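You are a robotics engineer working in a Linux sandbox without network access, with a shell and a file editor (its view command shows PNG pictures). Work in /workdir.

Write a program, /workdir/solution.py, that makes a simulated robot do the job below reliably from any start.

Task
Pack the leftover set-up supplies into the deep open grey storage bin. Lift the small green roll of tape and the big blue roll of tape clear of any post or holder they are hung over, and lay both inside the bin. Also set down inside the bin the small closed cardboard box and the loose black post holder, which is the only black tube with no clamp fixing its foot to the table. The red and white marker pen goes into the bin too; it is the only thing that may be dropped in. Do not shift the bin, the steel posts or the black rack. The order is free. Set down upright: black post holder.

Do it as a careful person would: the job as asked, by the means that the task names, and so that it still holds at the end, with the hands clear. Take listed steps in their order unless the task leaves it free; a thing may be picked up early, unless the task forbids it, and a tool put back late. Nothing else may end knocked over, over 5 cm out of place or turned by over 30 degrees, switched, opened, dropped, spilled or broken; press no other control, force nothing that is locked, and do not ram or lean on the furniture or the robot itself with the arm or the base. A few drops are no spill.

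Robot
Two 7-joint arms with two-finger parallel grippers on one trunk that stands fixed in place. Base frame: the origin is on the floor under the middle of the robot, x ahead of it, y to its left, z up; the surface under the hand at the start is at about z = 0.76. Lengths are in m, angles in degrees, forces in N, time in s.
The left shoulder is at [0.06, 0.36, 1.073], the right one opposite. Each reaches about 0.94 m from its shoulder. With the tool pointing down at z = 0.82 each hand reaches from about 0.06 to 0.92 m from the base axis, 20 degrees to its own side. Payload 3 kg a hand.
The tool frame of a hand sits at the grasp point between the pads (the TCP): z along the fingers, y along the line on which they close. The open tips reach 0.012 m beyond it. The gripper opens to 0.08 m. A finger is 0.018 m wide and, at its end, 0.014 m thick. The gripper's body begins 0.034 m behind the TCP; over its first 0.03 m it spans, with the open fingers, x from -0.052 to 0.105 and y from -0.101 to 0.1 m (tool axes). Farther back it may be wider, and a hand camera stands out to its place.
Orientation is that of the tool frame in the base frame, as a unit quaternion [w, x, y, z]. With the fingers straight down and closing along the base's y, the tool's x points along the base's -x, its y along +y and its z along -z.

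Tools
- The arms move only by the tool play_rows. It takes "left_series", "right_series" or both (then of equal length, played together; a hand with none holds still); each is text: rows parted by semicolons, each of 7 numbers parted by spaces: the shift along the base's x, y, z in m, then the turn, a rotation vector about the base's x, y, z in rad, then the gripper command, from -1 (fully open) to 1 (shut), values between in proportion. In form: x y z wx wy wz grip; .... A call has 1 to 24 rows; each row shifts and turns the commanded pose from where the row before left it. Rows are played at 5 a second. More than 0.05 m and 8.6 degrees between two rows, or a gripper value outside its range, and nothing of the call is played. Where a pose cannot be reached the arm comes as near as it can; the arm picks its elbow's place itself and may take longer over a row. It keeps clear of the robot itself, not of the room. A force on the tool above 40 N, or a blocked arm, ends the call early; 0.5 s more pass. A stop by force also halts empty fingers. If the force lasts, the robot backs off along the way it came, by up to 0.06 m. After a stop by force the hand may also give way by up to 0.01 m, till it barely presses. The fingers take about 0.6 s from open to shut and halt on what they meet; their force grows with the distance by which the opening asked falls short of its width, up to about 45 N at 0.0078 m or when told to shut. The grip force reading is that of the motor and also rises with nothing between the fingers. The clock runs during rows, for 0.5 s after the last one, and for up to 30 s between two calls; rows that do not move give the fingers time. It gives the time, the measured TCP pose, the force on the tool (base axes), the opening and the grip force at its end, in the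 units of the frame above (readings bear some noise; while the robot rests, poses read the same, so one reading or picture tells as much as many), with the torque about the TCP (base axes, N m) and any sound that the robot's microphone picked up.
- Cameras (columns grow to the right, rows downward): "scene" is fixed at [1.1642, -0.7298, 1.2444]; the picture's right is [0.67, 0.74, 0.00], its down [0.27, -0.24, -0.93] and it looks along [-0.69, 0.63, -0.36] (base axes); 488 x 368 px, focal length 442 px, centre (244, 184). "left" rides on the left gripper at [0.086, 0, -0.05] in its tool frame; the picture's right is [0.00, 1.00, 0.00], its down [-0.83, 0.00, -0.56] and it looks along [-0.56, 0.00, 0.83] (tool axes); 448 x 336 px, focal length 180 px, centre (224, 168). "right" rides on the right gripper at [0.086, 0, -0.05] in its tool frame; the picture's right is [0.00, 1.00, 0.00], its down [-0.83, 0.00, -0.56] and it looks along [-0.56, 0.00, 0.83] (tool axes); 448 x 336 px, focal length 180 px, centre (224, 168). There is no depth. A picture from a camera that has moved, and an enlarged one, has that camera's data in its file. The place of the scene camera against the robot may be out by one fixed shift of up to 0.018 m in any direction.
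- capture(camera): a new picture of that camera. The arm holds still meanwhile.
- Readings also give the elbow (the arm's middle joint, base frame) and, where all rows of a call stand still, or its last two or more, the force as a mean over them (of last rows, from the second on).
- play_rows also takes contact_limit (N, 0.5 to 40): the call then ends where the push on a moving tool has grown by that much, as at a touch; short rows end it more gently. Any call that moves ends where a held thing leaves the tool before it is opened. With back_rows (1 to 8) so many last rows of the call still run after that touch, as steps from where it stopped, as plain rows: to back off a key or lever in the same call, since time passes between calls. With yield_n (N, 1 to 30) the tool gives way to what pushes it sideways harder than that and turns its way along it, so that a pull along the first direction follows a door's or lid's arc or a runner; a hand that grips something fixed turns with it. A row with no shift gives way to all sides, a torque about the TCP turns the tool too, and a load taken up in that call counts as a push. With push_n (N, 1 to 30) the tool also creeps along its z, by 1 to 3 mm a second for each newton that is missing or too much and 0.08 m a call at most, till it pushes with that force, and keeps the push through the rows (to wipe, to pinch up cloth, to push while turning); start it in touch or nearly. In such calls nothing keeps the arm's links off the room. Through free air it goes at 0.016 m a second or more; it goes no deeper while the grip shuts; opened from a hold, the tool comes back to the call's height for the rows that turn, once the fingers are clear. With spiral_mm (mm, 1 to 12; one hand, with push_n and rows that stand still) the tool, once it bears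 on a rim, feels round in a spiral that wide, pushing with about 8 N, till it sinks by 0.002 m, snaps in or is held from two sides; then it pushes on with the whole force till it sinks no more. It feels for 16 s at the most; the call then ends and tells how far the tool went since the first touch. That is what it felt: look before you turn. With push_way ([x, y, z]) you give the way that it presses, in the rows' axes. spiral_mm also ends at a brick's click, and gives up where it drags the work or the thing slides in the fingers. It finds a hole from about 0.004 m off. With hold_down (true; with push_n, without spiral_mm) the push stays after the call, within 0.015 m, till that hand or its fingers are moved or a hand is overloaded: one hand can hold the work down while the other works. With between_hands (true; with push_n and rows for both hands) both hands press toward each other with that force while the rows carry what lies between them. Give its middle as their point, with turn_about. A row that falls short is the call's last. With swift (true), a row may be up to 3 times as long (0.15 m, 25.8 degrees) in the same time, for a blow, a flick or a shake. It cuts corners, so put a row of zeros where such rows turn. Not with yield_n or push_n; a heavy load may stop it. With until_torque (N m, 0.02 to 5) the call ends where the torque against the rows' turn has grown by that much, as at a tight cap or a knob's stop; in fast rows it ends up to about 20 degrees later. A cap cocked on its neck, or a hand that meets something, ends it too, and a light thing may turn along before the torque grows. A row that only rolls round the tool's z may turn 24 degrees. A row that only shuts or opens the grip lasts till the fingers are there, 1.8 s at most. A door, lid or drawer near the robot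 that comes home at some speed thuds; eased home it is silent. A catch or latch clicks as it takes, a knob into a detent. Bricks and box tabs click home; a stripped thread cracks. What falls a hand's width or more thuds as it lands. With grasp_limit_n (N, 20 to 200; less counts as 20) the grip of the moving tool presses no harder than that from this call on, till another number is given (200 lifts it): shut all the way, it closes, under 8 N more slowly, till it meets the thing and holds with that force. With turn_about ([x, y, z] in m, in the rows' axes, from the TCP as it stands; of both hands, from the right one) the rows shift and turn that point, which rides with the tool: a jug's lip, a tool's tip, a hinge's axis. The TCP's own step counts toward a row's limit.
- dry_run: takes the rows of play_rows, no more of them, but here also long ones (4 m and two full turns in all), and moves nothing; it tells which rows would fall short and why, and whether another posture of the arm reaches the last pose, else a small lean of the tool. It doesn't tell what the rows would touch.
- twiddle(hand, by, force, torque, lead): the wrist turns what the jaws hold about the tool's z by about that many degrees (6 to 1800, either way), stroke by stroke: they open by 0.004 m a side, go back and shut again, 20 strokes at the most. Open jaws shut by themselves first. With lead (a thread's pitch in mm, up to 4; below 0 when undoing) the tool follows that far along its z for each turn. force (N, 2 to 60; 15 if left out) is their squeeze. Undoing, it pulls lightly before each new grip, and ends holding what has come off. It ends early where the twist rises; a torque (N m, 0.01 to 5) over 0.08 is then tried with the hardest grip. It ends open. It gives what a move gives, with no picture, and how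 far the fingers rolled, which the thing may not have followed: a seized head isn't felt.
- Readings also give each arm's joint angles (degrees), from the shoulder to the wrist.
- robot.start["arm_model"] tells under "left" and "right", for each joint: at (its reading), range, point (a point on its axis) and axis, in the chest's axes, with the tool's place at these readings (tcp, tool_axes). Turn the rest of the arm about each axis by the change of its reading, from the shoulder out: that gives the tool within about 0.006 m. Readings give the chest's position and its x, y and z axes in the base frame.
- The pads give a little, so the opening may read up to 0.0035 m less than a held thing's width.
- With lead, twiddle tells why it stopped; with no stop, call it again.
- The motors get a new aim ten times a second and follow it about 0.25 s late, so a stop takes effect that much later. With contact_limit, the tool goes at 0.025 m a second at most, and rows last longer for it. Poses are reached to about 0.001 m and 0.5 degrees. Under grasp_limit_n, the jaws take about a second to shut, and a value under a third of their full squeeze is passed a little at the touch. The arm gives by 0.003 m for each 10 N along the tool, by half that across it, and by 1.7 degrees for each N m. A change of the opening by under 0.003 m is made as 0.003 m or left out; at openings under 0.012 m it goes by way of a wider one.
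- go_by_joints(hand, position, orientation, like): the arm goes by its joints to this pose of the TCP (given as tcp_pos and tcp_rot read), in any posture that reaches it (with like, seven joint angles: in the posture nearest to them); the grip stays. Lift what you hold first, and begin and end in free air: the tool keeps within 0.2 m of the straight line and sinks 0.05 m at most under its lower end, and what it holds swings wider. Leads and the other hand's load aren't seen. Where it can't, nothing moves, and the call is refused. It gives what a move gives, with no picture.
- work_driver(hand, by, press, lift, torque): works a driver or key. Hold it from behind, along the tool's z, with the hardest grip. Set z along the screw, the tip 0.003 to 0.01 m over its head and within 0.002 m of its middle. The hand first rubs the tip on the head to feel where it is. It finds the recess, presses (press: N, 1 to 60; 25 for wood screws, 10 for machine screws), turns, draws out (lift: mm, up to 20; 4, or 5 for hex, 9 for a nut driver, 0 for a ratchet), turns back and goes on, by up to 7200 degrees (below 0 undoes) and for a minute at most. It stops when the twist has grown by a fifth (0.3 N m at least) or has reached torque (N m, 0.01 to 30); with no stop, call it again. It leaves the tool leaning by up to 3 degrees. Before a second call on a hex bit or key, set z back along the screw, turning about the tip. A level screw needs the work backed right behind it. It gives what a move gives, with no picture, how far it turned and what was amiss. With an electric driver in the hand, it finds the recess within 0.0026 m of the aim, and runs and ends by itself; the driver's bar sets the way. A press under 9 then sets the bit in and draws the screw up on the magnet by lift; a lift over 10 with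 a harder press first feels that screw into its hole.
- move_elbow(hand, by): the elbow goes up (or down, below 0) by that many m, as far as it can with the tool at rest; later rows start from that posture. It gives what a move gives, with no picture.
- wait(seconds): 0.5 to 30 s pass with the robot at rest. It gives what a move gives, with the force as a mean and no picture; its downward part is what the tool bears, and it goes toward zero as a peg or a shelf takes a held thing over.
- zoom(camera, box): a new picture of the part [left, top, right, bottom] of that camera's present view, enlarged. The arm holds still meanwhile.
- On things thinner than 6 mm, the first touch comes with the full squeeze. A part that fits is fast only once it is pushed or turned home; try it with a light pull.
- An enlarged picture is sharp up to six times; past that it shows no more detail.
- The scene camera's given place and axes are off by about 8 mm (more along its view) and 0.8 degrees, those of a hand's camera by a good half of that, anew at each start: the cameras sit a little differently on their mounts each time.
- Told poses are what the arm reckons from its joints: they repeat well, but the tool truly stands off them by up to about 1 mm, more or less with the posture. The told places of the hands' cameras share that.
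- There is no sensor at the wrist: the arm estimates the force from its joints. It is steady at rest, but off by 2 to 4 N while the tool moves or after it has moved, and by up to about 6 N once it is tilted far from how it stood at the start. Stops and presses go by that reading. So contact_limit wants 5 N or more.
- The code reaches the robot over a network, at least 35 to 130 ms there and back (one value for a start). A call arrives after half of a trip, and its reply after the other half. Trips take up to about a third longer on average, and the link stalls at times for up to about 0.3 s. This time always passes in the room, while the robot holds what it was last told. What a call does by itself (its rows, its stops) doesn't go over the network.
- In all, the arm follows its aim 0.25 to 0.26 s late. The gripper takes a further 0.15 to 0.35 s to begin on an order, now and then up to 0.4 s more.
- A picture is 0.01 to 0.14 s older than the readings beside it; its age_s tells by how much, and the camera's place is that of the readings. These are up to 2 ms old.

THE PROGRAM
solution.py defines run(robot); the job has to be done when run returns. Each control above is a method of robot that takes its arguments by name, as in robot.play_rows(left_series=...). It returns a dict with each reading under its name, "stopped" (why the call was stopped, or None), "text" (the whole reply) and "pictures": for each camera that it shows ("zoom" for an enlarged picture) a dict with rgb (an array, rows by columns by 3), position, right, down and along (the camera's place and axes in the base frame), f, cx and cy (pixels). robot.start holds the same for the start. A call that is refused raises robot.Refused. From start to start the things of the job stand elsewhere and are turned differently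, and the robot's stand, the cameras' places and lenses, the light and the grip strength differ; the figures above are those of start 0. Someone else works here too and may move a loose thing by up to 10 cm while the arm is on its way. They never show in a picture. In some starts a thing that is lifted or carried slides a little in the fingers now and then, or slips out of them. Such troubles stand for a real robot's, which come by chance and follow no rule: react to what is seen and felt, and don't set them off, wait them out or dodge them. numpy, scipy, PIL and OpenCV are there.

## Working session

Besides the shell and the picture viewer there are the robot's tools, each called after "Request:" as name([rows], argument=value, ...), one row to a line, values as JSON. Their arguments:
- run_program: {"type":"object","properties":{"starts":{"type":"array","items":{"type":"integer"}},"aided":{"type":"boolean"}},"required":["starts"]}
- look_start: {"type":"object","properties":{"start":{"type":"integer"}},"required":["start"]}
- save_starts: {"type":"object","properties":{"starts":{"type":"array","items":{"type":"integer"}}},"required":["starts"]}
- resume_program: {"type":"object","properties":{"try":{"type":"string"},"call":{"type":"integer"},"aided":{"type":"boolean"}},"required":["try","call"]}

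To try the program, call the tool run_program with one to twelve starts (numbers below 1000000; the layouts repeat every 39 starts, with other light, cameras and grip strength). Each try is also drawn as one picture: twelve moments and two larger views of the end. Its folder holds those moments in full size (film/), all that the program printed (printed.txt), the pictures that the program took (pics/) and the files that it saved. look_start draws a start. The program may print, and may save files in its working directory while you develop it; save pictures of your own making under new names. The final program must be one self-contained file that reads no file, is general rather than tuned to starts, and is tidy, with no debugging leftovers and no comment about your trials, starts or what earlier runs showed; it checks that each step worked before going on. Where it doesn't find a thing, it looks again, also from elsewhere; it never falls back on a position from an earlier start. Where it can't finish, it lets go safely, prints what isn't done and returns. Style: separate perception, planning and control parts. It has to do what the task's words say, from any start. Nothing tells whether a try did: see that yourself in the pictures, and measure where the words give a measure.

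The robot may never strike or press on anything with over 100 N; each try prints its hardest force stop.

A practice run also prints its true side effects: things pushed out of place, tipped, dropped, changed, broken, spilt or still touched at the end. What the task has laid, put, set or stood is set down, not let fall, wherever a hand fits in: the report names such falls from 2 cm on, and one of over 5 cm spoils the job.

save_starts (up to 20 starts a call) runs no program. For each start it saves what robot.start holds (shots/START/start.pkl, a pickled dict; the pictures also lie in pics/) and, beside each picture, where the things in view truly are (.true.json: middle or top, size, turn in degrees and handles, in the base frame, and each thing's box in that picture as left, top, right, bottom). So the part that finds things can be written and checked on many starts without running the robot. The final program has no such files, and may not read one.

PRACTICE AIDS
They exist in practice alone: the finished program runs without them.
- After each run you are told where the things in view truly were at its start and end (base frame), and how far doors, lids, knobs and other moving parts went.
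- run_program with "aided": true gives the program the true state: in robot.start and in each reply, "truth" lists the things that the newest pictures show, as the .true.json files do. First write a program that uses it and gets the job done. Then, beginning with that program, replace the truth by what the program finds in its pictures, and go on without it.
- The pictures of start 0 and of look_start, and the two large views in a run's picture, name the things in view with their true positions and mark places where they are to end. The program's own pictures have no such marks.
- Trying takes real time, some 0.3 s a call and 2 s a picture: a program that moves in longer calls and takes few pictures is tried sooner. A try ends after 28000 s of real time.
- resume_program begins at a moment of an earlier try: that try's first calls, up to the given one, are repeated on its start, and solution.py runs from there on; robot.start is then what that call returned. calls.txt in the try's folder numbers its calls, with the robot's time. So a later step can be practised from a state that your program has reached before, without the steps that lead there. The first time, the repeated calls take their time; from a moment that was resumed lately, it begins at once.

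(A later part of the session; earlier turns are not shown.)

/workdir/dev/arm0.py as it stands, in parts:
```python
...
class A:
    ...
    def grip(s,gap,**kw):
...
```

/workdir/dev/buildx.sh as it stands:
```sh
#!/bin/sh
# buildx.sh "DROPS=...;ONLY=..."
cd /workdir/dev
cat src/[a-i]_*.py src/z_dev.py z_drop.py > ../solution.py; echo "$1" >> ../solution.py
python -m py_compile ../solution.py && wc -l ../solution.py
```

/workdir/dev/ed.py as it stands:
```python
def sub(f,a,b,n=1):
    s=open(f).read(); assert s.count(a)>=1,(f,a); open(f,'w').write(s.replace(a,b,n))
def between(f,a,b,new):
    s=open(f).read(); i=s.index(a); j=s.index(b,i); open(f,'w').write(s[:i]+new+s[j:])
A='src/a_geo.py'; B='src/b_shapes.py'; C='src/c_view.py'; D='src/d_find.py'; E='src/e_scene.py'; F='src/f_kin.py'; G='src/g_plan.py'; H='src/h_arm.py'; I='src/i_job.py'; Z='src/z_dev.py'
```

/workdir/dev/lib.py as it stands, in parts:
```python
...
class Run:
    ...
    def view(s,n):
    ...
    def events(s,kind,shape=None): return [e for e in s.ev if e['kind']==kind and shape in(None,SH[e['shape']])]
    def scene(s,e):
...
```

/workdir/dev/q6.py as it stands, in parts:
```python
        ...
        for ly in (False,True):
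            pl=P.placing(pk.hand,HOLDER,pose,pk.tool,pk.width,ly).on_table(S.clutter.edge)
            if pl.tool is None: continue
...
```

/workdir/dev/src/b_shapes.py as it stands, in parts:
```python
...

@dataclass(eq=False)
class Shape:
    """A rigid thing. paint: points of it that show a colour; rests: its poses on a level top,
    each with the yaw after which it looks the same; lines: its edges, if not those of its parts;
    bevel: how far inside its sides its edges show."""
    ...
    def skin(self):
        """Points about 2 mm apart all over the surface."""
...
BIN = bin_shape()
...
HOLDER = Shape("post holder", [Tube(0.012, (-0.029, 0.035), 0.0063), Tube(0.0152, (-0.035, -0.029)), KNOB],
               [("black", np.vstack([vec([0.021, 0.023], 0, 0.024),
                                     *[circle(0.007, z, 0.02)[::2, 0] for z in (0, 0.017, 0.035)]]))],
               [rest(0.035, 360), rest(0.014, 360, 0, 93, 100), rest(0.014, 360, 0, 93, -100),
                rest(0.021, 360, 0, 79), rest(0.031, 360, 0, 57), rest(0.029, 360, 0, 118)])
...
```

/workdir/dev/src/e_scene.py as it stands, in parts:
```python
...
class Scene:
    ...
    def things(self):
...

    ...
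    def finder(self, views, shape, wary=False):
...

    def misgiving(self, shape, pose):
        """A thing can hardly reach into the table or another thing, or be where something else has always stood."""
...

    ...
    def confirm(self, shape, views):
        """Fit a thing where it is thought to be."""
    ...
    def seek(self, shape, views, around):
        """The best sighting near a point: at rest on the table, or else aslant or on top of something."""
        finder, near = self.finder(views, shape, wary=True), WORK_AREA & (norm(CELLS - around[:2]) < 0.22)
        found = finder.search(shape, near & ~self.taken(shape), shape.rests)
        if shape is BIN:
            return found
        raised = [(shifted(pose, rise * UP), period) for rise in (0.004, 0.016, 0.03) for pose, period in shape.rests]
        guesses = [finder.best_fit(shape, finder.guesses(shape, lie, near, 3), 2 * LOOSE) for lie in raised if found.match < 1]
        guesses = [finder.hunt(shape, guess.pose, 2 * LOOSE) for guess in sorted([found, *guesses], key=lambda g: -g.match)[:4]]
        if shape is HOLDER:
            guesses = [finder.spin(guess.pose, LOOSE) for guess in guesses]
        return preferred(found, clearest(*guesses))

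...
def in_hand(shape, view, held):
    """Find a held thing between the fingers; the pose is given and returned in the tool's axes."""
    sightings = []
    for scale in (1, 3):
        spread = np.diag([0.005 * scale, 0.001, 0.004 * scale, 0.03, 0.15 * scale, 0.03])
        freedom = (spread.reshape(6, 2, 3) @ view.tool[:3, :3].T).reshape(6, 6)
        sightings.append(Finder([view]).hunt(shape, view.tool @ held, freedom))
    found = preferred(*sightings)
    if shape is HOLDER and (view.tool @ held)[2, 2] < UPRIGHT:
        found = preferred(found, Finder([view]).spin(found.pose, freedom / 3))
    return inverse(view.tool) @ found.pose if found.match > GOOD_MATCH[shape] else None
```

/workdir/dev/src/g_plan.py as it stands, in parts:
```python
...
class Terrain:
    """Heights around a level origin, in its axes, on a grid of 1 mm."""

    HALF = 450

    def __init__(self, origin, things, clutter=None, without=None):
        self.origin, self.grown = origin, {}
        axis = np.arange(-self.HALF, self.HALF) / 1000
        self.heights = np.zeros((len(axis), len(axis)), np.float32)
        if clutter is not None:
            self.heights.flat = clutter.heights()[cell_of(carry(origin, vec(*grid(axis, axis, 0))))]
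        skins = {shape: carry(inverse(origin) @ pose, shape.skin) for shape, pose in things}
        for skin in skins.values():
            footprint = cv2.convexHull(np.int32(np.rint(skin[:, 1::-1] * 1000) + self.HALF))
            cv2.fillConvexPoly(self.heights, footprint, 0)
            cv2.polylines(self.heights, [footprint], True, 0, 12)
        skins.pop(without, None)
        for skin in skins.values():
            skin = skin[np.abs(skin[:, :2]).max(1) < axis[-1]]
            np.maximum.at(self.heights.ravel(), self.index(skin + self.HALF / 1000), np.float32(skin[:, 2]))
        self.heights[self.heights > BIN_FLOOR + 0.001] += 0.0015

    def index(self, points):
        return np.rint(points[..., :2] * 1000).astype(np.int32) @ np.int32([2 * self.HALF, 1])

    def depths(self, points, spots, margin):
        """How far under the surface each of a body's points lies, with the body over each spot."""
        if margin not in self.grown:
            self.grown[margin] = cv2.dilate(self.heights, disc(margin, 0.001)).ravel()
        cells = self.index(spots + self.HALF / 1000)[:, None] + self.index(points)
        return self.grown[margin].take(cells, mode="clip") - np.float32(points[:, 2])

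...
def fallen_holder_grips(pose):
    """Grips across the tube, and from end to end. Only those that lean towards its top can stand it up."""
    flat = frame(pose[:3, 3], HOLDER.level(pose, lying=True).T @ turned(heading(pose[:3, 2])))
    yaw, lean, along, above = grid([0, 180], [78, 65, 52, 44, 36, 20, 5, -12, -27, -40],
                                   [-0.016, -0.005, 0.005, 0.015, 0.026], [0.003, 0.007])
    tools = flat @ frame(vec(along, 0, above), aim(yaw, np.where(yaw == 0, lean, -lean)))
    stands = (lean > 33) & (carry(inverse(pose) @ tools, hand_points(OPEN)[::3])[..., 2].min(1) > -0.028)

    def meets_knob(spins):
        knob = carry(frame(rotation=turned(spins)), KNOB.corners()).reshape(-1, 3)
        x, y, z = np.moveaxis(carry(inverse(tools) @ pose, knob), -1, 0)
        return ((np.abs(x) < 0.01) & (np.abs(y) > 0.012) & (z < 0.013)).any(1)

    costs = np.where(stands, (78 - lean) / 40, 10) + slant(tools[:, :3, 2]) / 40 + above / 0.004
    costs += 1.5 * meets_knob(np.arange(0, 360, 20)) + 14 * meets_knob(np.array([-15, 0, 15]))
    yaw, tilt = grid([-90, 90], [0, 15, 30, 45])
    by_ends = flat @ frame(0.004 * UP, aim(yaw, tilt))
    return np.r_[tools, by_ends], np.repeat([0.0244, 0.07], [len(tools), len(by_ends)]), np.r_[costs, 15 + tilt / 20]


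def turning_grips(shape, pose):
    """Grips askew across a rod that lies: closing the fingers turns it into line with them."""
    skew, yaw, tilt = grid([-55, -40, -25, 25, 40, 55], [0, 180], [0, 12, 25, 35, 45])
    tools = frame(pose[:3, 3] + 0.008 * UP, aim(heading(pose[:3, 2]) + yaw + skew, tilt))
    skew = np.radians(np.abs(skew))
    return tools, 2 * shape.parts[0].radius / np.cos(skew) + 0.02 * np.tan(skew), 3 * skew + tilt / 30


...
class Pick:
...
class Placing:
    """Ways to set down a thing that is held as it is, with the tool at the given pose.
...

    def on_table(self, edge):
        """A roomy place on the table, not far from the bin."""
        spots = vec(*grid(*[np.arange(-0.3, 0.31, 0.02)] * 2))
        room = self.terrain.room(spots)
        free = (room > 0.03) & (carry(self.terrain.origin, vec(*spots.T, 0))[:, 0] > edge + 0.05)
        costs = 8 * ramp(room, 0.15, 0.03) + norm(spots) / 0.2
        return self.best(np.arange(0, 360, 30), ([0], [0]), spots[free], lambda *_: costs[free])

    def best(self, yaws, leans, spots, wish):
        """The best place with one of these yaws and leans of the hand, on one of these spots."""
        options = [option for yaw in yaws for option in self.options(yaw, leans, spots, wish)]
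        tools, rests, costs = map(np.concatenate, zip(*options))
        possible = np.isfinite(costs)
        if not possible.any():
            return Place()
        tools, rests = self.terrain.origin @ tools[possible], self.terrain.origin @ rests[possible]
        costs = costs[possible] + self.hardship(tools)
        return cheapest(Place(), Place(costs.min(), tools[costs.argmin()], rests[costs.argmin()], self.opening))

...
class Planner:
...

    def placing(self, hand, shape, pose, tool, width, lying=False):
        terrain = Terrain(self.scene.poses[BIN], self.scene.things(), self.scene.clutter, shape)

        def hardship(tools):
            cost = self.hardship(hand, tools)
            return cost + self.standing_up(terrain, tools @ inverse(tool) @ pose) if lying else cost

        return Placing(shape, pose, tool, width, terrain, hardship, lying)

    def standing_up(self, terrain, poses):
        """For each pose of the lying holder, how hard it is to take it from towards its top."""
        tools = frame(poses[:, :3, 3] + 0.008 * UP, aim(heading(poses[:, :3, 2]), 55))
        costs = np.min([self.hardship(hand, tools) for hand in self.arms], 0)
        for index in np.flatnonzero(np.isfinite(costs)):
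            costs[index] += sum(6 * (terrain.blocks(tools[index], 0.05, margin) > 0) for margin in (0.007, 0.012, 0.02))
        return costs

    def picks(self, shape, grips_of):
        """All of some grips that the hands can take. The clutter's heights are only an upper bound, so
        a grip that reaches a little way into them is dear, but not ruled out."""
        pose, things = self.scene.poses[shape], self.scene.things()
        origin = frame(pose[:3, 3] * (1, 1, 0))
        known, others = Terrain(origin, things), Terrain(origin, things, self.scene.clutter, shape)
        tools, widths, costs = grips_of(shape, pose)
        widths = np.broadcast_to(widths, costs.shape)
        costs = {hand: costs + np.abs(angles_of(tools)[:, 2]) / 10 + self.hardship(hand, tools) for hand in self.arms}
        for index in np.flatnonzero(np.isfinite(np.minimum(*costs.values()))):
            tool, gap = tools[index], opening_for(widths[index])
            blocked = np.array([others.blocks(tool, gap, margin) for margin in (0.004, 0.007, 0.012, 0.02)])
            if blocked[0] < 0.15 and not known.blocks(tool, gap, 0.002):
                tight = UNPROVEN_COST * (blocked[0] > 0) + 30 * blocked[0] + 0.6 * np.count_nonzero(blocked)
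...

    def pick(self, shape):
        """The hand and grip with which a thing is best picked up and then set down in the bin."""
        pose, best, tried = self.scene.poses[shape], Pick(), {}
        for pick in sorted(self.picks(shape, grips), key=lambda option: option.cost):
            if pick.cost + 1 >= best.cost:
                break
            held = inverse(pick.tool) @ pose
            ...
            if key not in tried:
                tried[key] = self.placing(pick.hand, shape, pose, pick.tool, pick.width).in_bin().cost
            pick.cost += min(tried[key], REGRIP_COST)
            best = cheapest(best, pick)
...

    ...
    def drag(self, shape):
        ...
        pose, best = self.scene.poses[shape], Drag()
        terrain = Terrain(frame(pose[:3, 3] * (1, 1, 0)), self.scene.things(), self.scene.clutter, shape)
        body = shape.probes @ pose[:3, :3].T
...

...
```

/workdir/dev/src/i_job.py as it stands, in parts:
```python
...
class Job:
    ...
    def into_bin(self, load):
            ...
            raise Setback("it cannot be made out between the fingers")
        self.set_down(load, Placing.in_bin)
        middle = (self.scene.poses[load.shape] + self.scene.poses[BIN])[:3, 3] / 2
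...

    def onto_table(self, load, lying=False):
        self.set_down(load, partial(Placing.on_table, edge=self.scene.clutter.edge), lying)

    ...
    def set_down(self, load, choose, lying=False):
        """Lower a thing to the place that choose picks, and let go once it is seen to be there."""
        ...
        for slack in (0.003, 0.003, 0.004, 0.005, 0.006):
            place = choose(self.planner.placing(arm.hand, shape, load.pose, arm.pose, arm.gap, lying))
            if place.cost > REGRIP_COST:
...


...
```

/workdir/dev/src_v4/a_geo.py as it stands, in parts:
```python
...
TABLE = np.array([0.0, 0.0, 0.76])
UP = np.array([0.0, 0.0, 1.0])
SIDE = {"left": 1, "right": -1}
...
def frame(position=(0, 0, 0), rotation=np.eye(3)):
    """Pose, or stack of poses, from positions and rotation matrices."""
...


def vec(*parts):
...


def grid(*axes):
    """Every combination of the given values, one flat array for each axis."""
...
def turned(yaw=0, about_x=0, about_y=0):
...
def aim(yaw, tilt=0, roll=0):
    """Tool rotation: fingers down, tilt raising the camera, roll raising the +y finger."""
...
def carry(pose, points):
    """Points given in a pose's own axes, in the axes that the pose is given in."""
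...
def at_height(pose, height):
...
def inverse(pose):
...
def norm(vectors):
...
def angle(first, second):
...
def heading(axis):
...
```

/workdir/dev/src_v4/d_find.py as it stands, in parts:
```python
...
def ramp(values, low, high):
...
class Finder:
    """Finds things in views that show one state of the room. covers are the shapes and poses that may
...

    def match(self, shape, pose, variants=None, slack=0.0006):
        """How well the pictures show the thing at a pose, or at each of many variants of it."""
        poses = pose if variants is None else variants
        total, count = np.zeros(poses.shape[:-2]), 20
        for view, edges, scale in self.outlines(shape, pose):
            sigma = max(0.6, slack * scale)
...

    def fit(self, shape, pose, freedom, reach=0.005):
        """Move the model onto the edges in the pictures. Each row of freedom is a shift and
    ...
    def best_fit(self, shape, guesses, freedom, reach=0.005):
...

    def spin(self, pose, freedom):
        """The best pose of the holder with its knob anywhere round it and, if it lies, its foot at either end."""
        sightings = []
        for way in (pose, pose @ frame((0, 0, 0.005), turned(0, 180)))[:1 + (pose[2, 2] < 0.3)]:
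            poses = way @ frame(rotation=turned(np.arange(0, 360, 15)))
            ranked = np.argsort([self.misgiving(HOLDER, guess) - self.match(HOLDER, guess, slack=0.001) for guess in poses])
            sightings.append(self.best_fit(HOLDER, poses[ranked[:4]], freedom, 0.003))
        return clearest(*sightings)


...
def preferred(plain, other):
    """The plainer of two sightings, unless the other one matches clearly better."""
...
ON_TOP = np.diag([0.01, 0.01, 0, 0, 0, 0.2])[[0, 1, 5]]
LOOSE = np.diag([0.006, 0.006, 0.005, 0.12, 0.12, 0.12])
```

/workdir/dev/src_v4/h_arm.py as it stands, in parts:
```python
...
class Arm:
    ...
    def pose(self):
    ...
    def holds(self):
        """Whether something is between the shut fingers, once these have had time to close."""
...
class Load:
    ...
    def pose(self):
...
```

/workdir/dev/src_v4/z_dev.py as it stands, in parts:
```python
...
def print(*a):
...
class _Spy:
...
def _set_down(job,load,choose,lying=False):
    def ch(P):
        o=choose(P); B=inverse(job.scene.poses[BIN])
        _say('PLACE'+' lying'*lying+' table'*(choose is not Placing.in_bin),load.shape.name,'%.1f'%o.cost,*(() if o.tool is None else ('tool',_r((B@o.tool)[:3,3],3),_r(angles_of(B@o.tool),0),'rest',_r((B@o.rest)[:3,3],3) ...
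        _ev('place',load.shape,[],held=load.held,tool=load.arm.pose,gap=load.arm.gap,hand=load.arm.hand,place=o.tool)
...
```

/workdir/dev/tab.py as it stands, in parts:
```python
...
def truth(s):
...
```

```bash
cd /workdir/dev; cat r8.py; cat > /tmp/p.py <<'EOF'
import sys; sys.path.insert(0,'/workdir/dev')
from ed import *
sub(G,"yaw, tilt = grid([-90, 90], [0, 15, 30, 45])","yaw, tilt = grid([-90, 90], [0, 15, 30, 45, 55, -20, -30])")
sub(G,"15 + tilt / 20]","15 + np.abs(tilt) / 20]")
sub(G,"HALF = 450","HALF = 600")
between(G,"    def on_table(self","    def best(self",'''    def on_table(self):
        """A roomy place on the table."""
        spots = vec(*grid(np.arange(-0.12, 0.13, 0.02), np.arange(-0.32, 0.33, 0.02)))
        room = self.terrain.room(spots)
        costs = 8 * ramp(room, 0.13, 0.03) + norm(spots) / 0.2
        return self.best(np.arange(0, 360, 20), ([0], [0]), spots[room > 0.03], lambda *_: costs[room > 0.03])

''')
between(G,"    def placing(self","    def standing_up(",'''    def placing(self, origin, hand, shape, pose, tool, width, lying=False):
        terrain = Terrain(origin, self.scene.things(), self.scene.clutter, shape)

        def hardship(tools):
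            cost = self.hardship(hand, tools)
            return cost + self.standing_up(terrain, tools @ inverse(tool) @ pose) if lying else cost

        return Placing(shape, pose, tool, width, terrain, hardship, lying)

    def in_bin(self, hand, shape, pose, tool, width):
        """Where in the bin a hand sets down a thing that it holds."""
        return self.placing(self.scene.poses[BIN], hand, shape, pose, tool, width).in_bin()

    def on_table(self, hand, shape, pose, tool, width, lying=False):
        """Where on the table's front part, to that hand's side, it sets the thing down for a new grip."""
        origin = frame((self.scene.clutter.edge + 0.16, 0.25 * SIDE[hand], 0))
        return self.placing(origin, hand, shape, pose, tool, width, lying).on_table()

''')
sub(G,"tools = frame(poses[:, :3, 3] + 0.008 * UP, aim(heading(poses[:, :3, 2]), 55))","tools = at_height(frame(poses[:, :3, 3], aim(heading(poses[:, :3, 2]), 55)), 0.018)")
sub(G,"tried[key] = self.placing(pick.hand, shape, pose, pick.tool, pick.width).in_bin().cost","tried[key] = self.in_bin(pick.hand, shape, pose, pick.tool, pick.width).cost")
sub(I,"self.set_down(load, Placing.in_bin)","self.set_down(load, self.planner.in_bin)")
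sub(I,"self.set_down(load, partial(Placing.on_table, edge=self.scene.clutter.edge), lying)","self.set_down(load, partial(self.planner.on_table, lying=lying), lying)")
sub(I,"place = choose(self.planner.placing(arm.hand, shape, load.pose, arm.pose, arm.gap, lying))","place = choose(arm.hand, shape, load.pose, arm.pose, arm.gap)")
sub(Z,"    def ch(P):\n        o=choose(P);","    def ch(*P):\n        o=choose(*P);")
sub(Z,"(choose is not Placing.in_bin)","isinstance(choose,partial)")
sub('q6.py',"P.placing(pk.hand,HOLDER,pose,pk.tool,pk.width,ly).on_table(S.clutter.edge)","P.on_table(pk.hand,HOLDER,pose,pk.tool,pk.width,ly)")
EOF
python /tmp/p.py; time python q6.py 022_start119 022_start123 022_start124 022_start128 022_start129
```

```text
from lib import *
ims=[]
for d in sorted(glob.glob('/workdir/runs/020_*'))+['017_start93']:
    R=Run(d); seen=[]
    for e in R.events('seek',HOLDER):
        V=[R.view(n) for n in e['views']]; t=V[0].truth['post holder']; c=np.array(t['centre'])-TABLE
        if any(norm(c-s)<.01 for s in seen) and e is not R.events('seek',HOLDER)[1]: continue
        seen.append(c); S=R.scene(e); S.poses.pop(HOLDER,None); t0=time.time(); f=S.seek(HOLDER,V,e['around'])
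        F=S.finder(V,HOLDER); flip=F.best_fit(HOLDER,f.pose@frame(rotation=turned(np.arange(0,360,45),180)),LOOSE,.003).match
        print(len(ims)//3,R.d[-8:],e['views'],'old %.2f new %.2f flip %.2f'%(e['match'],f.match,flip),((carry(f.pose,np.array([[.0055,0,0]]))[0]-c)*1000).round(1),'tilt %.0f/%d'%(np.degrees(np.arccos(f.pose[2,2])),t['tilt']),'%.0fs'%(time.time()-t0),flush=True)
        ims+=[crop(v,[(HOLDER,f.pose)],c,30,2.4) for v in V]
mont(ims,'v/a.png',9)
022_start119 pose [0.729 0.084 0.021] axis [ 0.9  -0.31 -0.31] knob [0.42 0.48 0.77] in bin [0.169 0.095 0.021]
   pick left 38.6 False 0.0244 [-19.   6.   0.] along 0.005 off 0.003 theta 102 2s
     lying 2.9 [0.551 0.465 0.018] [-80. -12.   0.] 0.0334 low 0.166 5s
       then left 36.2 False [-80.  20.   0.] along -0.016 theta 70
022_start119 pose [0.73  0.083 0.025] axis [ 0.83 -0.32 -0.45] knob [0.54 0.67 0.51] in bin [0.17  0.094 0.025]
   pick left 48.2 True 0.0244 [-21.  15.   0.] along -0.016 off 0.007 theta 102 1s
     lying 3.4 [0.622 0.464 0.022] [-60. -12.   0.] 0.0334 low 0.160 3s
       then left 35.9 False [-60.   5.   0.] along -0.016 theta 85
022_start123 pose [0.644 0.121 0.032] axis [ 0.68 -0.49  0.54] knob [ 0.72  0.31 -0.62] in bin [-0.2    0.09   0.032]
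   pick right 29.5 False 0.0244 [145.  -3.   0.] along 0.005 off 0.007 theta 54 17s
     stand 2.4 [ 0.623 -0.276  0.04 ] [-60.  54.  -0.] 0.08 low 0.168 17s
022_start123 pose [0.645 0.121 0.031] axis [ 0.68 -0.47  0.56] knob [ 0.72  0.31 -0.62] in bin [-0.2    0.09   0.031]
   pick right 29.5 False 0.0244 [145.  -2.   0.] along 0.005 off 0.007 theta 54 14s
     stand 2.4 [ 0.623 -0.276  0.04 ] [-60.  54.   0.] 0.08 low 0.168 14s
022_start124 pose [0.48  0.092 0.014] axis [-0.93  0.37 -0.05] knob [-0.38 -0.91  0.17] in bin [-0.114 -0.074  0.014]
   pick left 43.4 False 0.07 [-112.  -20.    3.] along 0.000 off 0.004 theta 90 2s
     lying 1.7 [0.45  0.39  0.019] [-160.  -20.    0.] 0.079 low 0.184 4s
       then left 30.6 False [-70. -36.   0.] along -0.005 theta 54
022_start124 pose [0.481 0.092 0.015] axis [-0.93  0.36 -0.08] knob [-0.35 -0.93 -0.09] in bin [-0.115 -0.074  0.015]
   none; turn inf
022_start128 pose [0.694 0.074 0.033] axis [ 0.74 -0.34  0.58] knob [ 0.67  0.39 -0.63] in bin [ 0.161 -0.154  0.033]
   pick right 40.4 False 0.0244 [-25. -15.   0.] along 0.005 off 0.007 theta 70 6s
     lying 6.1 [ 0.55  -0.525  0.031] [80. 20.  0.] 0.0334 low 0.147 8s
       then right 31.0 False [80. 44.  0.] along 0.015 theta 46
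022_start128 pose [0.694 0.074 0.033] axis [ 0.74 -0.35  0.57] knob [ 0.67  0.38 -0.64] in bin [ 0.16  -0.154  0.033]
   pick right 40.4 False 0.0244 [-25. -15.   0.] along 0.005 off 0.007 theta 70 3s
     lying 6.1 [ 0.55  -0.525  0.032] [80. 20.  0.] 0.0334 low 0.147 5s
       then right 31.0 False [80. 44.  0.] along 0.015 theta 46
022_start129 pose [0.684 0.12  0.03 ] axis [ 0.81 -0.41  0.42] knob [ 0.35 -0.25 -0.9 ] in bin [-0.067 -0.242  0.03 ]
   pick left 31.2 False 0.0244 [153. -11.   0.] along 0.015 off 0.007 theta 54 6s
     stand 0.9 [0.557 0.27  0.05 ] [ 0. 54. -0.] 0.08 low 0.183 7s
022_start129 pose [0.684 0.12  0.029] axis [ 0.79 -0.39  0.47] knob [ 0.39 -0.26 -0.88] in bin [-0.067 -0.241  0.029]
   pick left 30.5 False 0.0244 [154.  -8.  -0.] along 0.015 off 0.007 theta 54 7s
     stand 0.9 [0.557 0.27  0.05 ] [ 0. 54. -0.] 0.08 low 0.183 8s
real	2m50.715s
user	2m22.795s
sys	0m13.527s
```

```bash
cd /workdir/dev; cat > /tmp/p.py <<'EOF'
import sys; sys.path.insert(0,'/workdir/dev')
from ed import *
sub(G,'''    """Heights around a level origin, in its axes, on a grid of 1 mm."""

    HALF = 600

    def __init__(self, origin, things, clutter=None, without=None):
        self.origin, self.grown = origin, {}
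        axis = np.arange(-self.HALF, self.HALF) / 1000
''','''    """Heights within reach of a level origin, in its axes, on a grid of 1 mm."""

    def __init__(self, origin, things, clutter=None, without=None, reach=0.45):
        self.origin, self.reach, self.grown = origin, reach, {}
        axis = np.arange(-round(reach * 1000), round(reach * 1000)) / 1000
''')
sub(G,"np.int32(np.rint(skin[:, 1::-1] * 1000) + self.HALF)","np.int32(np.rint((skin[:, 1::-1] + reach) * 1000))")
sub(G,"self.index(skin + self.HALF / 1000)","self.index(skin + reach)")
sub(G,"np.int32([2 * self.HALF, 1])","np.int32([len(self.heights), 1])")
sub(G,"self.index(spots + self.HALF / 1000)","self.index(spots + self.reach)",2)
between(G,"    def placing(self","    def standing_up(",'''    def terrain(self, origin, without, reach=0.45):
        return Terrain(origin, self.scene.things(), self.scene.clutter, without, reach)

    def in_bin(self, hand, shape, pose, tool, width, terrain=None):
        """Where in the bin a hand sets down a thing that it holds."""
        terrain = terrain or self.terrain(self.scene.poses[BIN], shape)
        return Placing(shape, pose, tool, width, terrain, partial(self.hardship, hand)).in_bin()

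    def on_table(self, hand, shape, pose, tool, width, lying=False):
        """Where on the table's front part, to that hand's side, it sets the thing down for a new grip."""
        def hardship(tools):
            cost = self.hardship(hand, tools)
            return cost + self.standing_up(terrain, tools @ inverse(tool) @ pose) if lying else cost

        terrain = self.terrain(frame((self.scene.clutter.edge + 0.16, 0.25 * SIDE[hand], 0)), shape, 0.7)
        return Placing(shape, pose, tool, width, terrain, hardship, lying).on_table()

''')
sub(G,'''        pose, things = self.scene.poses[shape], self.scene.things()
        origin = frame(pose[:3, 3] * (1, 1, 0))
        known, others = Terrain(origin, things), Terrain(origin, things, self.scene.clutter, shape)
''','''        pose = self.scene.poses[shape]
        others = self.terrain(frame(pose[:3, 3] * (1, 1, 0)), shape)
        known = Terrain(others.origin, self.scene.things())
''')
sub(G,'''        pose, best, tried = self.scene.poses[shape], Pick(), {}
''','''        pose, best, tried = self.scene.poses[shape], Pick(), {}
        terrain = self.terrain(self.scene.poses[BIN], shape)
''')
sub(G,"pick.tool, pick.width).cost","pick.tool, pick.width, terrain).cost")
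sub(G,"terrain = Terrain(frame(pose[:3, 3] * (1, 1, 0)), self.scene.things(), self.scene.clutter, shape)","terrain = self.terrain(frame(pose[:3, 3] * (1, 1, 0)), shape)")
between(G,"    yaw, tilt = grid([-90, 90]","\n\n\ndef turning_grips",'''    yaw, tilt, aside = grid([-90, 90], [0, 15, 30, 45, 55, -12, -22, -30], [0, -0.005, 0.005])
    by_ends = flat @ frame(vec(0, aside, 0.004), aim(yaw, tilt))
    costs = np.r_[costs, 15 + np.abs(tilt) / 20 + np.abs(aside) / 0.005]
    return np.r_[tools, by_ends], np.repeat([0.0244, 0.07], [len(tools), len(by_ends)]), costs''')
EOF
python /tmp/p.py; time python q6.py 022_start123 022_start124; sed -e "s/020_\*'))+\['017_start93'\]/022_*'))/" -e "s/ and e is not R.events('seek',HOLDER)\[1\]//" r8.py > r9.py; time python r9.py
```

```text
022_start123 pose [0.644 0.121 0.032] axis [ 0.68 -0.49  0.54] knob [ 0.72  0.31 -0.62] in bin [-0.2    0.09   0.032]
   pick right 29.5 False 0.0244 [145.  -3.   0.] along 0.005 off 0.007 theta 54 2s
     stand 2.4 [ 0.623 -0.276  0.04 ] [-60.  54.  -0.] 0.08 low 0.168 2s
022_start123 pose [0.645 0.121 0.031] axis [ 0.68 -0.47  0.56] knob [ 0.72  0.31 -0.62] in bin [-0.2    0.09   0.031]
   pick right 29.5 False 0.0244 [145.  -2.   0.] along 0.005 off 0.007 theta 54 2s
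     stand 2.4 [ 0.623 -0.276  0.04 ] [-60.  54.   0.] 0.08 low 0.168 2s
022_start124 pose [0.48  0.092 0.014] axis [-0.93  0.37 -0.05] knob [-0.38 -0.91  0.17] in bin [-0.114 -0.074  0.014]
   pick left 43.2 False 0.07 [-112.  -22.    3.] along 0.000 off 0.006 theta 90 1s
     lying 1.7 [0.455 0.392 0.019] [-160.  -22.    0.] 0.079 low 0.184 3s
       then left 30.6 False [-70. -36.   0.] along -0.005 theta 54
022_start124 pose [0.481 0.092 0.015] axis [-0.93  0.36 -0.08] knob [-0.35 -0.93 -0.09] in bin [-0.115 -0.074  0.015]
   pick right 53.3 True 0.07 [-111.  -12.    5.] along 0.000 off 0.006 theta 90 1s
     lying 21.3 [ 0.455 -0.232  0.019] [160. -12.   0.] 0.079 low 0.179 3s
       then right 36.2 False [70. 20.  0.] along -0.016 theta 70
0 start119 [21, 22, 23] old 0.94 new 0.93 flip 1.10 [-7.  -0.5 -7.5] tilt 61/116 50s
1 start119 [48, 49, 50] old 0.97 new 1.01 flip 0.80 [ 0.2 -0.3  1. ] tilt 93/93 17s
2 start119 [55, 56, 57] old 1.02 new 1.07 flip 0.98 [-1.2  0.   1. ] tilt 93/93 19s
3 start122 [23, 24, 25] old 1.12 new 1.10 flip 0.91 [-0.8  1.9 -0.6] tilt 1/0 48s
4 start123 [21, 22, 23] old 1.10 new 1.11 flip 0.82 [-0.9 -1.  -1.2] tilt 58/57 54s
5 start124 [22, 23, 24] old 1.06 new 1.06 flip 0.89 [0.4 0.7 1. ] tilt 93/93 18s
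6 start126 [21, 22, 23] old 0.94 new 1.17 flip 0.81 [-0.2 -1.   0. ] tilt 54/55 47s
7 start127 [22, 23, 24] old 1.01 new 1.03 flip 0.90 [ 1.1  0.9 -0.9] tilt 94/93 56s
8 start128 [21, 22, 23] old 1.08 new 1.10 flip 0.86 [-1.4 -0.3 -0.4] tilt 56/56 49s
9 start129 [21, 22, 23] old 1.06 new 1.08 flip 0.81 [-2.1 -6.5 -4.1] tilt 64/64 49s
real	0m12.518s
user	0m11.702s
sys	0m0.920s

real	6m48.347s
user	6m1.064s
sys	0m4.603s
```

View /workdir/dev/v/a.png

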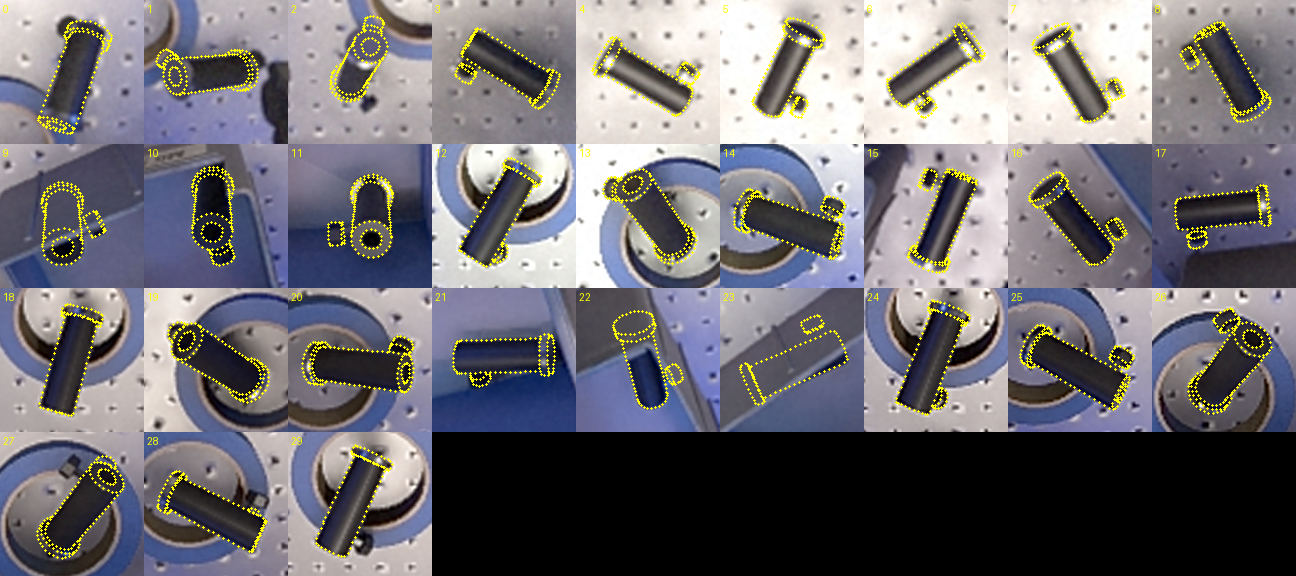

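```bash
cd /workdir/dev; cat > /tmp/p.py <<'EOF'
import sys; sys.path.insert(0,'/workdir/dev')
from ed import *
sub(D,'''    def match(self, shape, pose, variants=None, slack=0.0006):
        """How well the pictures show the thing at a pose, or at each of many variants of it."""
        poses = pose if variants is None else variants
        total, count = np.zeros(poses.shape[:-2]), 20
''','''    def match(self, shape, pose, variants=None, slack=0.0006, unseen=20):
        """How well the pictures show the thing at a pose, or at each of many variants of it.
        The more edge points are taken as unseen, the more it counts how much of the thing shows."""
        poses = pose if variants is None else variants
        total, count = np.zeros(poses.shape[:-2]), unseen
''')
between(D,"    def spin(self","\n\n@dataclass\nclass Sighting",'''    def spin(self, pose, freedom):
        """The best pose of the holder with its knob anywhere round it and, if it has fallen, its foot at either end."""
        def merit(guess):
            return self.match(HOLDER, guess, slack=0.001, unseen=50 * len(self.views)) - self.misgiving(HOLDER, guess)

        ways = (pose, pose @ frame(rotation=turned(0, 180)))[:1 + (pose[2, 2] < 0.8)]
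        guesses = [max(self.fit(HOLDER, way, freedom) @ frame(rotation=turned(np.arange(0, 360, 12))), key=merit) for way in ways]
        return self.best_fit(HOLDER, guesses, freedom, 0.003)
''')
sub(E,'''        if shape is HOLDER:
            guesses = [finder.spin(guess.pose, LOOSE) for guess in guesses]
''','''        if shape is HOLDER:
            found, guesses = finder.spin(found.pose, ON_TOP), [finder.spin(guess.pose, LOOSE) for guess in guesses]
''')
sub(E,"found = preferred(found, Finder([view]).spin(found.pose, freedom / 3))","found = Finder([view]).spin(found.pose, freedom / 3)")
EOF
python /tmp/p.py; cat > r10.py <<'EOF'
from lib import *
# re-confirm every logged holder sighting with the present model
for d in sum([sorted(glob.glob('/workdir/runs/%s*'%a)) for a in sys.argv[1:]],[]):
    R=Run(d); out=[]
    for e in R.events('seek',HOLDER)+R.events('confirm',HOLDER):
        V=[R.view(n) for n in e['views']]; t=V[0].truth.get('post holder')
        if t is None: continue
        c=np.array(t['centre'])-TABLE
        if norm(e['found'][:3,3]-c)>.02: continue
        S=R.scene(e); S.poses[HOLDER]=e['found']; f=S.confirm(HOLDER,V)
        err=lambda p:norm(carry(p,np.array([[.0055,0,0]]))[0]-c)*1000
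        out.append('%d:%.2f>%.2f %.0f>%.0f%s'%(len(V),e['match'],f.match,err(e['found']),err(f.pose),'' if abs(angle(f.pose[:3,2],UP)-t['tilt'])<8 else ' T%d/%d'%(angle(f.pose[:3,2],UP),t['tilt'])))
    print(R.d[-12:],' | '.join(out),flush=True)
EOF
time python r10.py 022_ 020_
```

```text
022_start119 3:0.90>0.94 5>4 T107/116 | 3:0.97>1.01 1>1 | 3:1.02>1.07 2>2 | 3:1.00>1.03 1>2 | 3:1.12>1.13 1>0 | 1:1.12>1.13 9>9 | 1:1.11>1.11 8>8 | 3:1.04>1.09 3>2 | 1:1.02>1.08 5>4 | 1:1.06>1.09 4>2 | 3:1.02>1.03 2>2 | 1:1.09>1.16 6>2 | 1:1.14>1.15 4>3 | 3:1.03>1.04 2>1 | 1:1.08>1.13 5>1 | 1:1.13>1.15 3>2 | 3:0.51>0.56 12>12 | 1:0.88>1.13 14>6 | 1:1.08>1.08 7>4 | 3:0.65>0.69 13>14 T101/93 | 1:0.98>1.10 3>5 | 1:1.07>1.11 6>3 | 3:1.03>1.08 2>2 | 1:0.85>1.12 7>6 | 3:1.05>1.02 1>3 | 1:0.85>1.11 7>6 | 1:1.07>1.11 6>3 | 3:0.89>1.04 2>2
022_start122 3:1.12>1.10 4>2 | 3:1.15>1.15 1>1 | 1:1.11>1.09 9>10 | 1:1.16>1.19 11>11
022_start123 3:1.10>1.11 2>2 | 3:1.15>1.16 1>1 | 1:1.07>1.08 12>3 | 1:1.06>1.10 12>13 | 3:1.14>1.15 3>2
022_start124 3:1.06>1.10 1>1 | 3:1.08>1.09 1>1 | 1:1.12>1.11 9>1 | 1:1.11>1.16 12>12 | 3:1.08>1.06 1>1
022_start126 3:0.94>0.88 8>6 T97/55 | 3:1.15>1.16 0>1 | 3:1.16>1.17 1>1 | 1:1.10>1.07 7>11 | 1:1.12>1.14 8>8 | 3:0.85>0.82 5>7 T103/55
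022_start127 3:1.01>1.02 2>2 | 3:1.02>1.06 0>1 | 1:1.13>1.13 9>1 | 1:1.10>1.12 11>10 | 3:1.03>1.04 3>2 | 3:1.02>1.03 3>2
022_start128 3:1.08>1.10 1>1 | 3:1.10>1.11 2>3 | 1:1.18>1.20 7>1 | 1:1.21>1.22 11>0 | 3:1.14>1.16 2>2
022_start129 3:1.06>1.08 8>8 | 3:1.16>1.18 1>1 | 1:1.10>1.09 7>12 | 1:1.10>1.17 12>1 | 3:1.12>1.10 8>1
020_start119 3:0.88>1.01 10>4 | 3:1.07>1.17 8>3 | 3:1.14>1.15 1>1 | 1:0.97>1.03 1>1 | 1:1.06>1.12 10>1 | 1:0.94>1.19 7>5 | 1:1.04>1.11 10>3 | 3:0.81>0.87 4>3 T94/79 | 1:0.79>0.94 5>4 | 1:0.93>1.06 5>10 | 3:1.08>1.26 9>3 | 1:0.82>0.83 5>5 T87/79 | 3:1.07>1.26 9>3 | 1:0.99>1.13 5>5 | 1:0.99>1.15 6>1 | 3:1.06>1.25 9>4 | 1:0.76>0.94 5>5 | 1:0.91>0.97 5>7 | 3:1.05>1.22 9>3 | 1:0.82>1.03 7>4 | 1:0.88>0.91 6>6 | 3:1.06>1.24 9>4 | 1:0.85>1.01 6>5 | 1:0.90>1.06 6>2 | 3:1.07>1.25 9>4 | 1:0.98>1.16 5>5 | 1:0.95>1.15 6>1 | 3:1.04>1.13 9>4 | 1:0.84>0.98 7>4 | 1:0.89>1.00 6>11 | 3:1.03>1.23 9>3 | 1:0.88>1.04 5>3 | 1:0.91>1.08 6>2 | 3:1.02>1.22 9>3 | 1:0.98>1.16 6>2 | 1:0.99>1.19 7>1
020_start122 3:1.09>1.09 1>2 | 3:1.08>1.09 2>1 | 3:1.10>1.11 2>1 | 3:1.13>1.13 1>1 | 1:1.11>1.10 8>8 | 1:1.15>1.13 11>8 | 1:1.02>1.07 1>2 | 1:0.74>0.90 0>3 | 1:1.01>1.07 2>2 | 1:0.75>0.93 1>2 | 1:0.94>1.03 2>1 | 1:0.82>0.94 2>2 | 3:1.18>1.21 1>0 | 1:1.14>1.18 11>0 | 1:1.17>1.19 9>0
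020_start123 3:0.94>0.99 6>6 | 3:0.96>1.07 9>1 | 3:0.99>1.13 8>2 | 3:0.95>1.13 6>1 | 3:0.96>1.13 6>1 | 3:0.95>1.13 9>1 | 3:1.02>1.17 9>0 | 3:0.91>1.06 7>2 | 3:1.14>1.14 2>2 | 1:1.07>1.06 12>6 | 1:1.11>1.16 13>12 | 3:0.84>0.98 6>1 T98/90 | 1:1.04>1.20 10>3 | 1:0.95>1.11 11>5 | 3:0.73>0.77 4>8 T92/79 | 1:1.05>1.09 9>6 | 1:0.93>0.99 9>3 | 3:0.84>1.13 6>2 | 1:0.88>1.06 7>1 | 1:0.49>0.66 5>4 | 3:0.97>1.13 6>2 | 1:0.95>1.02 6>1 | 1:1.01>0.97 6>2 | 3:0.95>1.13 6>1 | 1:0.85>1.02 8>2 | 1:0.62>1.06 9>2 | 3:0.95>1.13 6>1 | 1:0.92>1.05 6>2 | 1:1.00>1.15 6>1 | 3:0.82>1.14 3>1 | 1:1.03>1.24 9>1 | 1:1.20>1.23 9>1 | 3:0.72>0.86 4>6 T91/79 | 1:0.96>1.19 7>1 | 1:1.01>1.08 7>1 | 3:1.21>1.21 2>1 | 1:1.26>1.30 1>1 | 1:1.22>1.24 11>11
020_start124 3:0.96>1.02 2>2 | 3:0.99>0.92 1>3 | 3:0.97>0.93 1>2 | 3:0.98>0.94 1>2 | 3:1.09>1.09 1>1 | 1:1.11>1.09 9>8 | 1:1.11>1.12 9>7 | 1:0.79>0.91 2>2 | 1:0.16>0.21 7>13 | 3:1.00>0.91 2>1 | 1:0.82>0.94 2>2 | 1:0.46>0.51 3>3 | 3:0.98>0.92 1>3 | 1:0.77>0.90 2>1 | 1:0.18>0.26 6>5 | 3:0.97>0.93 1>2 | 3:0.97>0.93 1>3
020_start126 3:0.95>1.15 8>1 | 3:1.15>1.16 1>1 | 1:1.08>1.06 9>6 | 1:1.11>1.14 10>10 | 3:0.88>1.06 8>1
Still running in the background as job /tmp/bash_jobs.1000/876d0101f8c2 (pid 7164).
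```

```bash
kill -- -$(cat /tmp/bash_jobs.1000/876d0101f8c2/pid) 2>/dev/null; cd /workdir/dev; ./buildx.sh "DROPS=[(HOLDER,['lift','rise','travel','down'])]; ONLY=[HOLDER]"
```

```text
1903 ../solution.py
```

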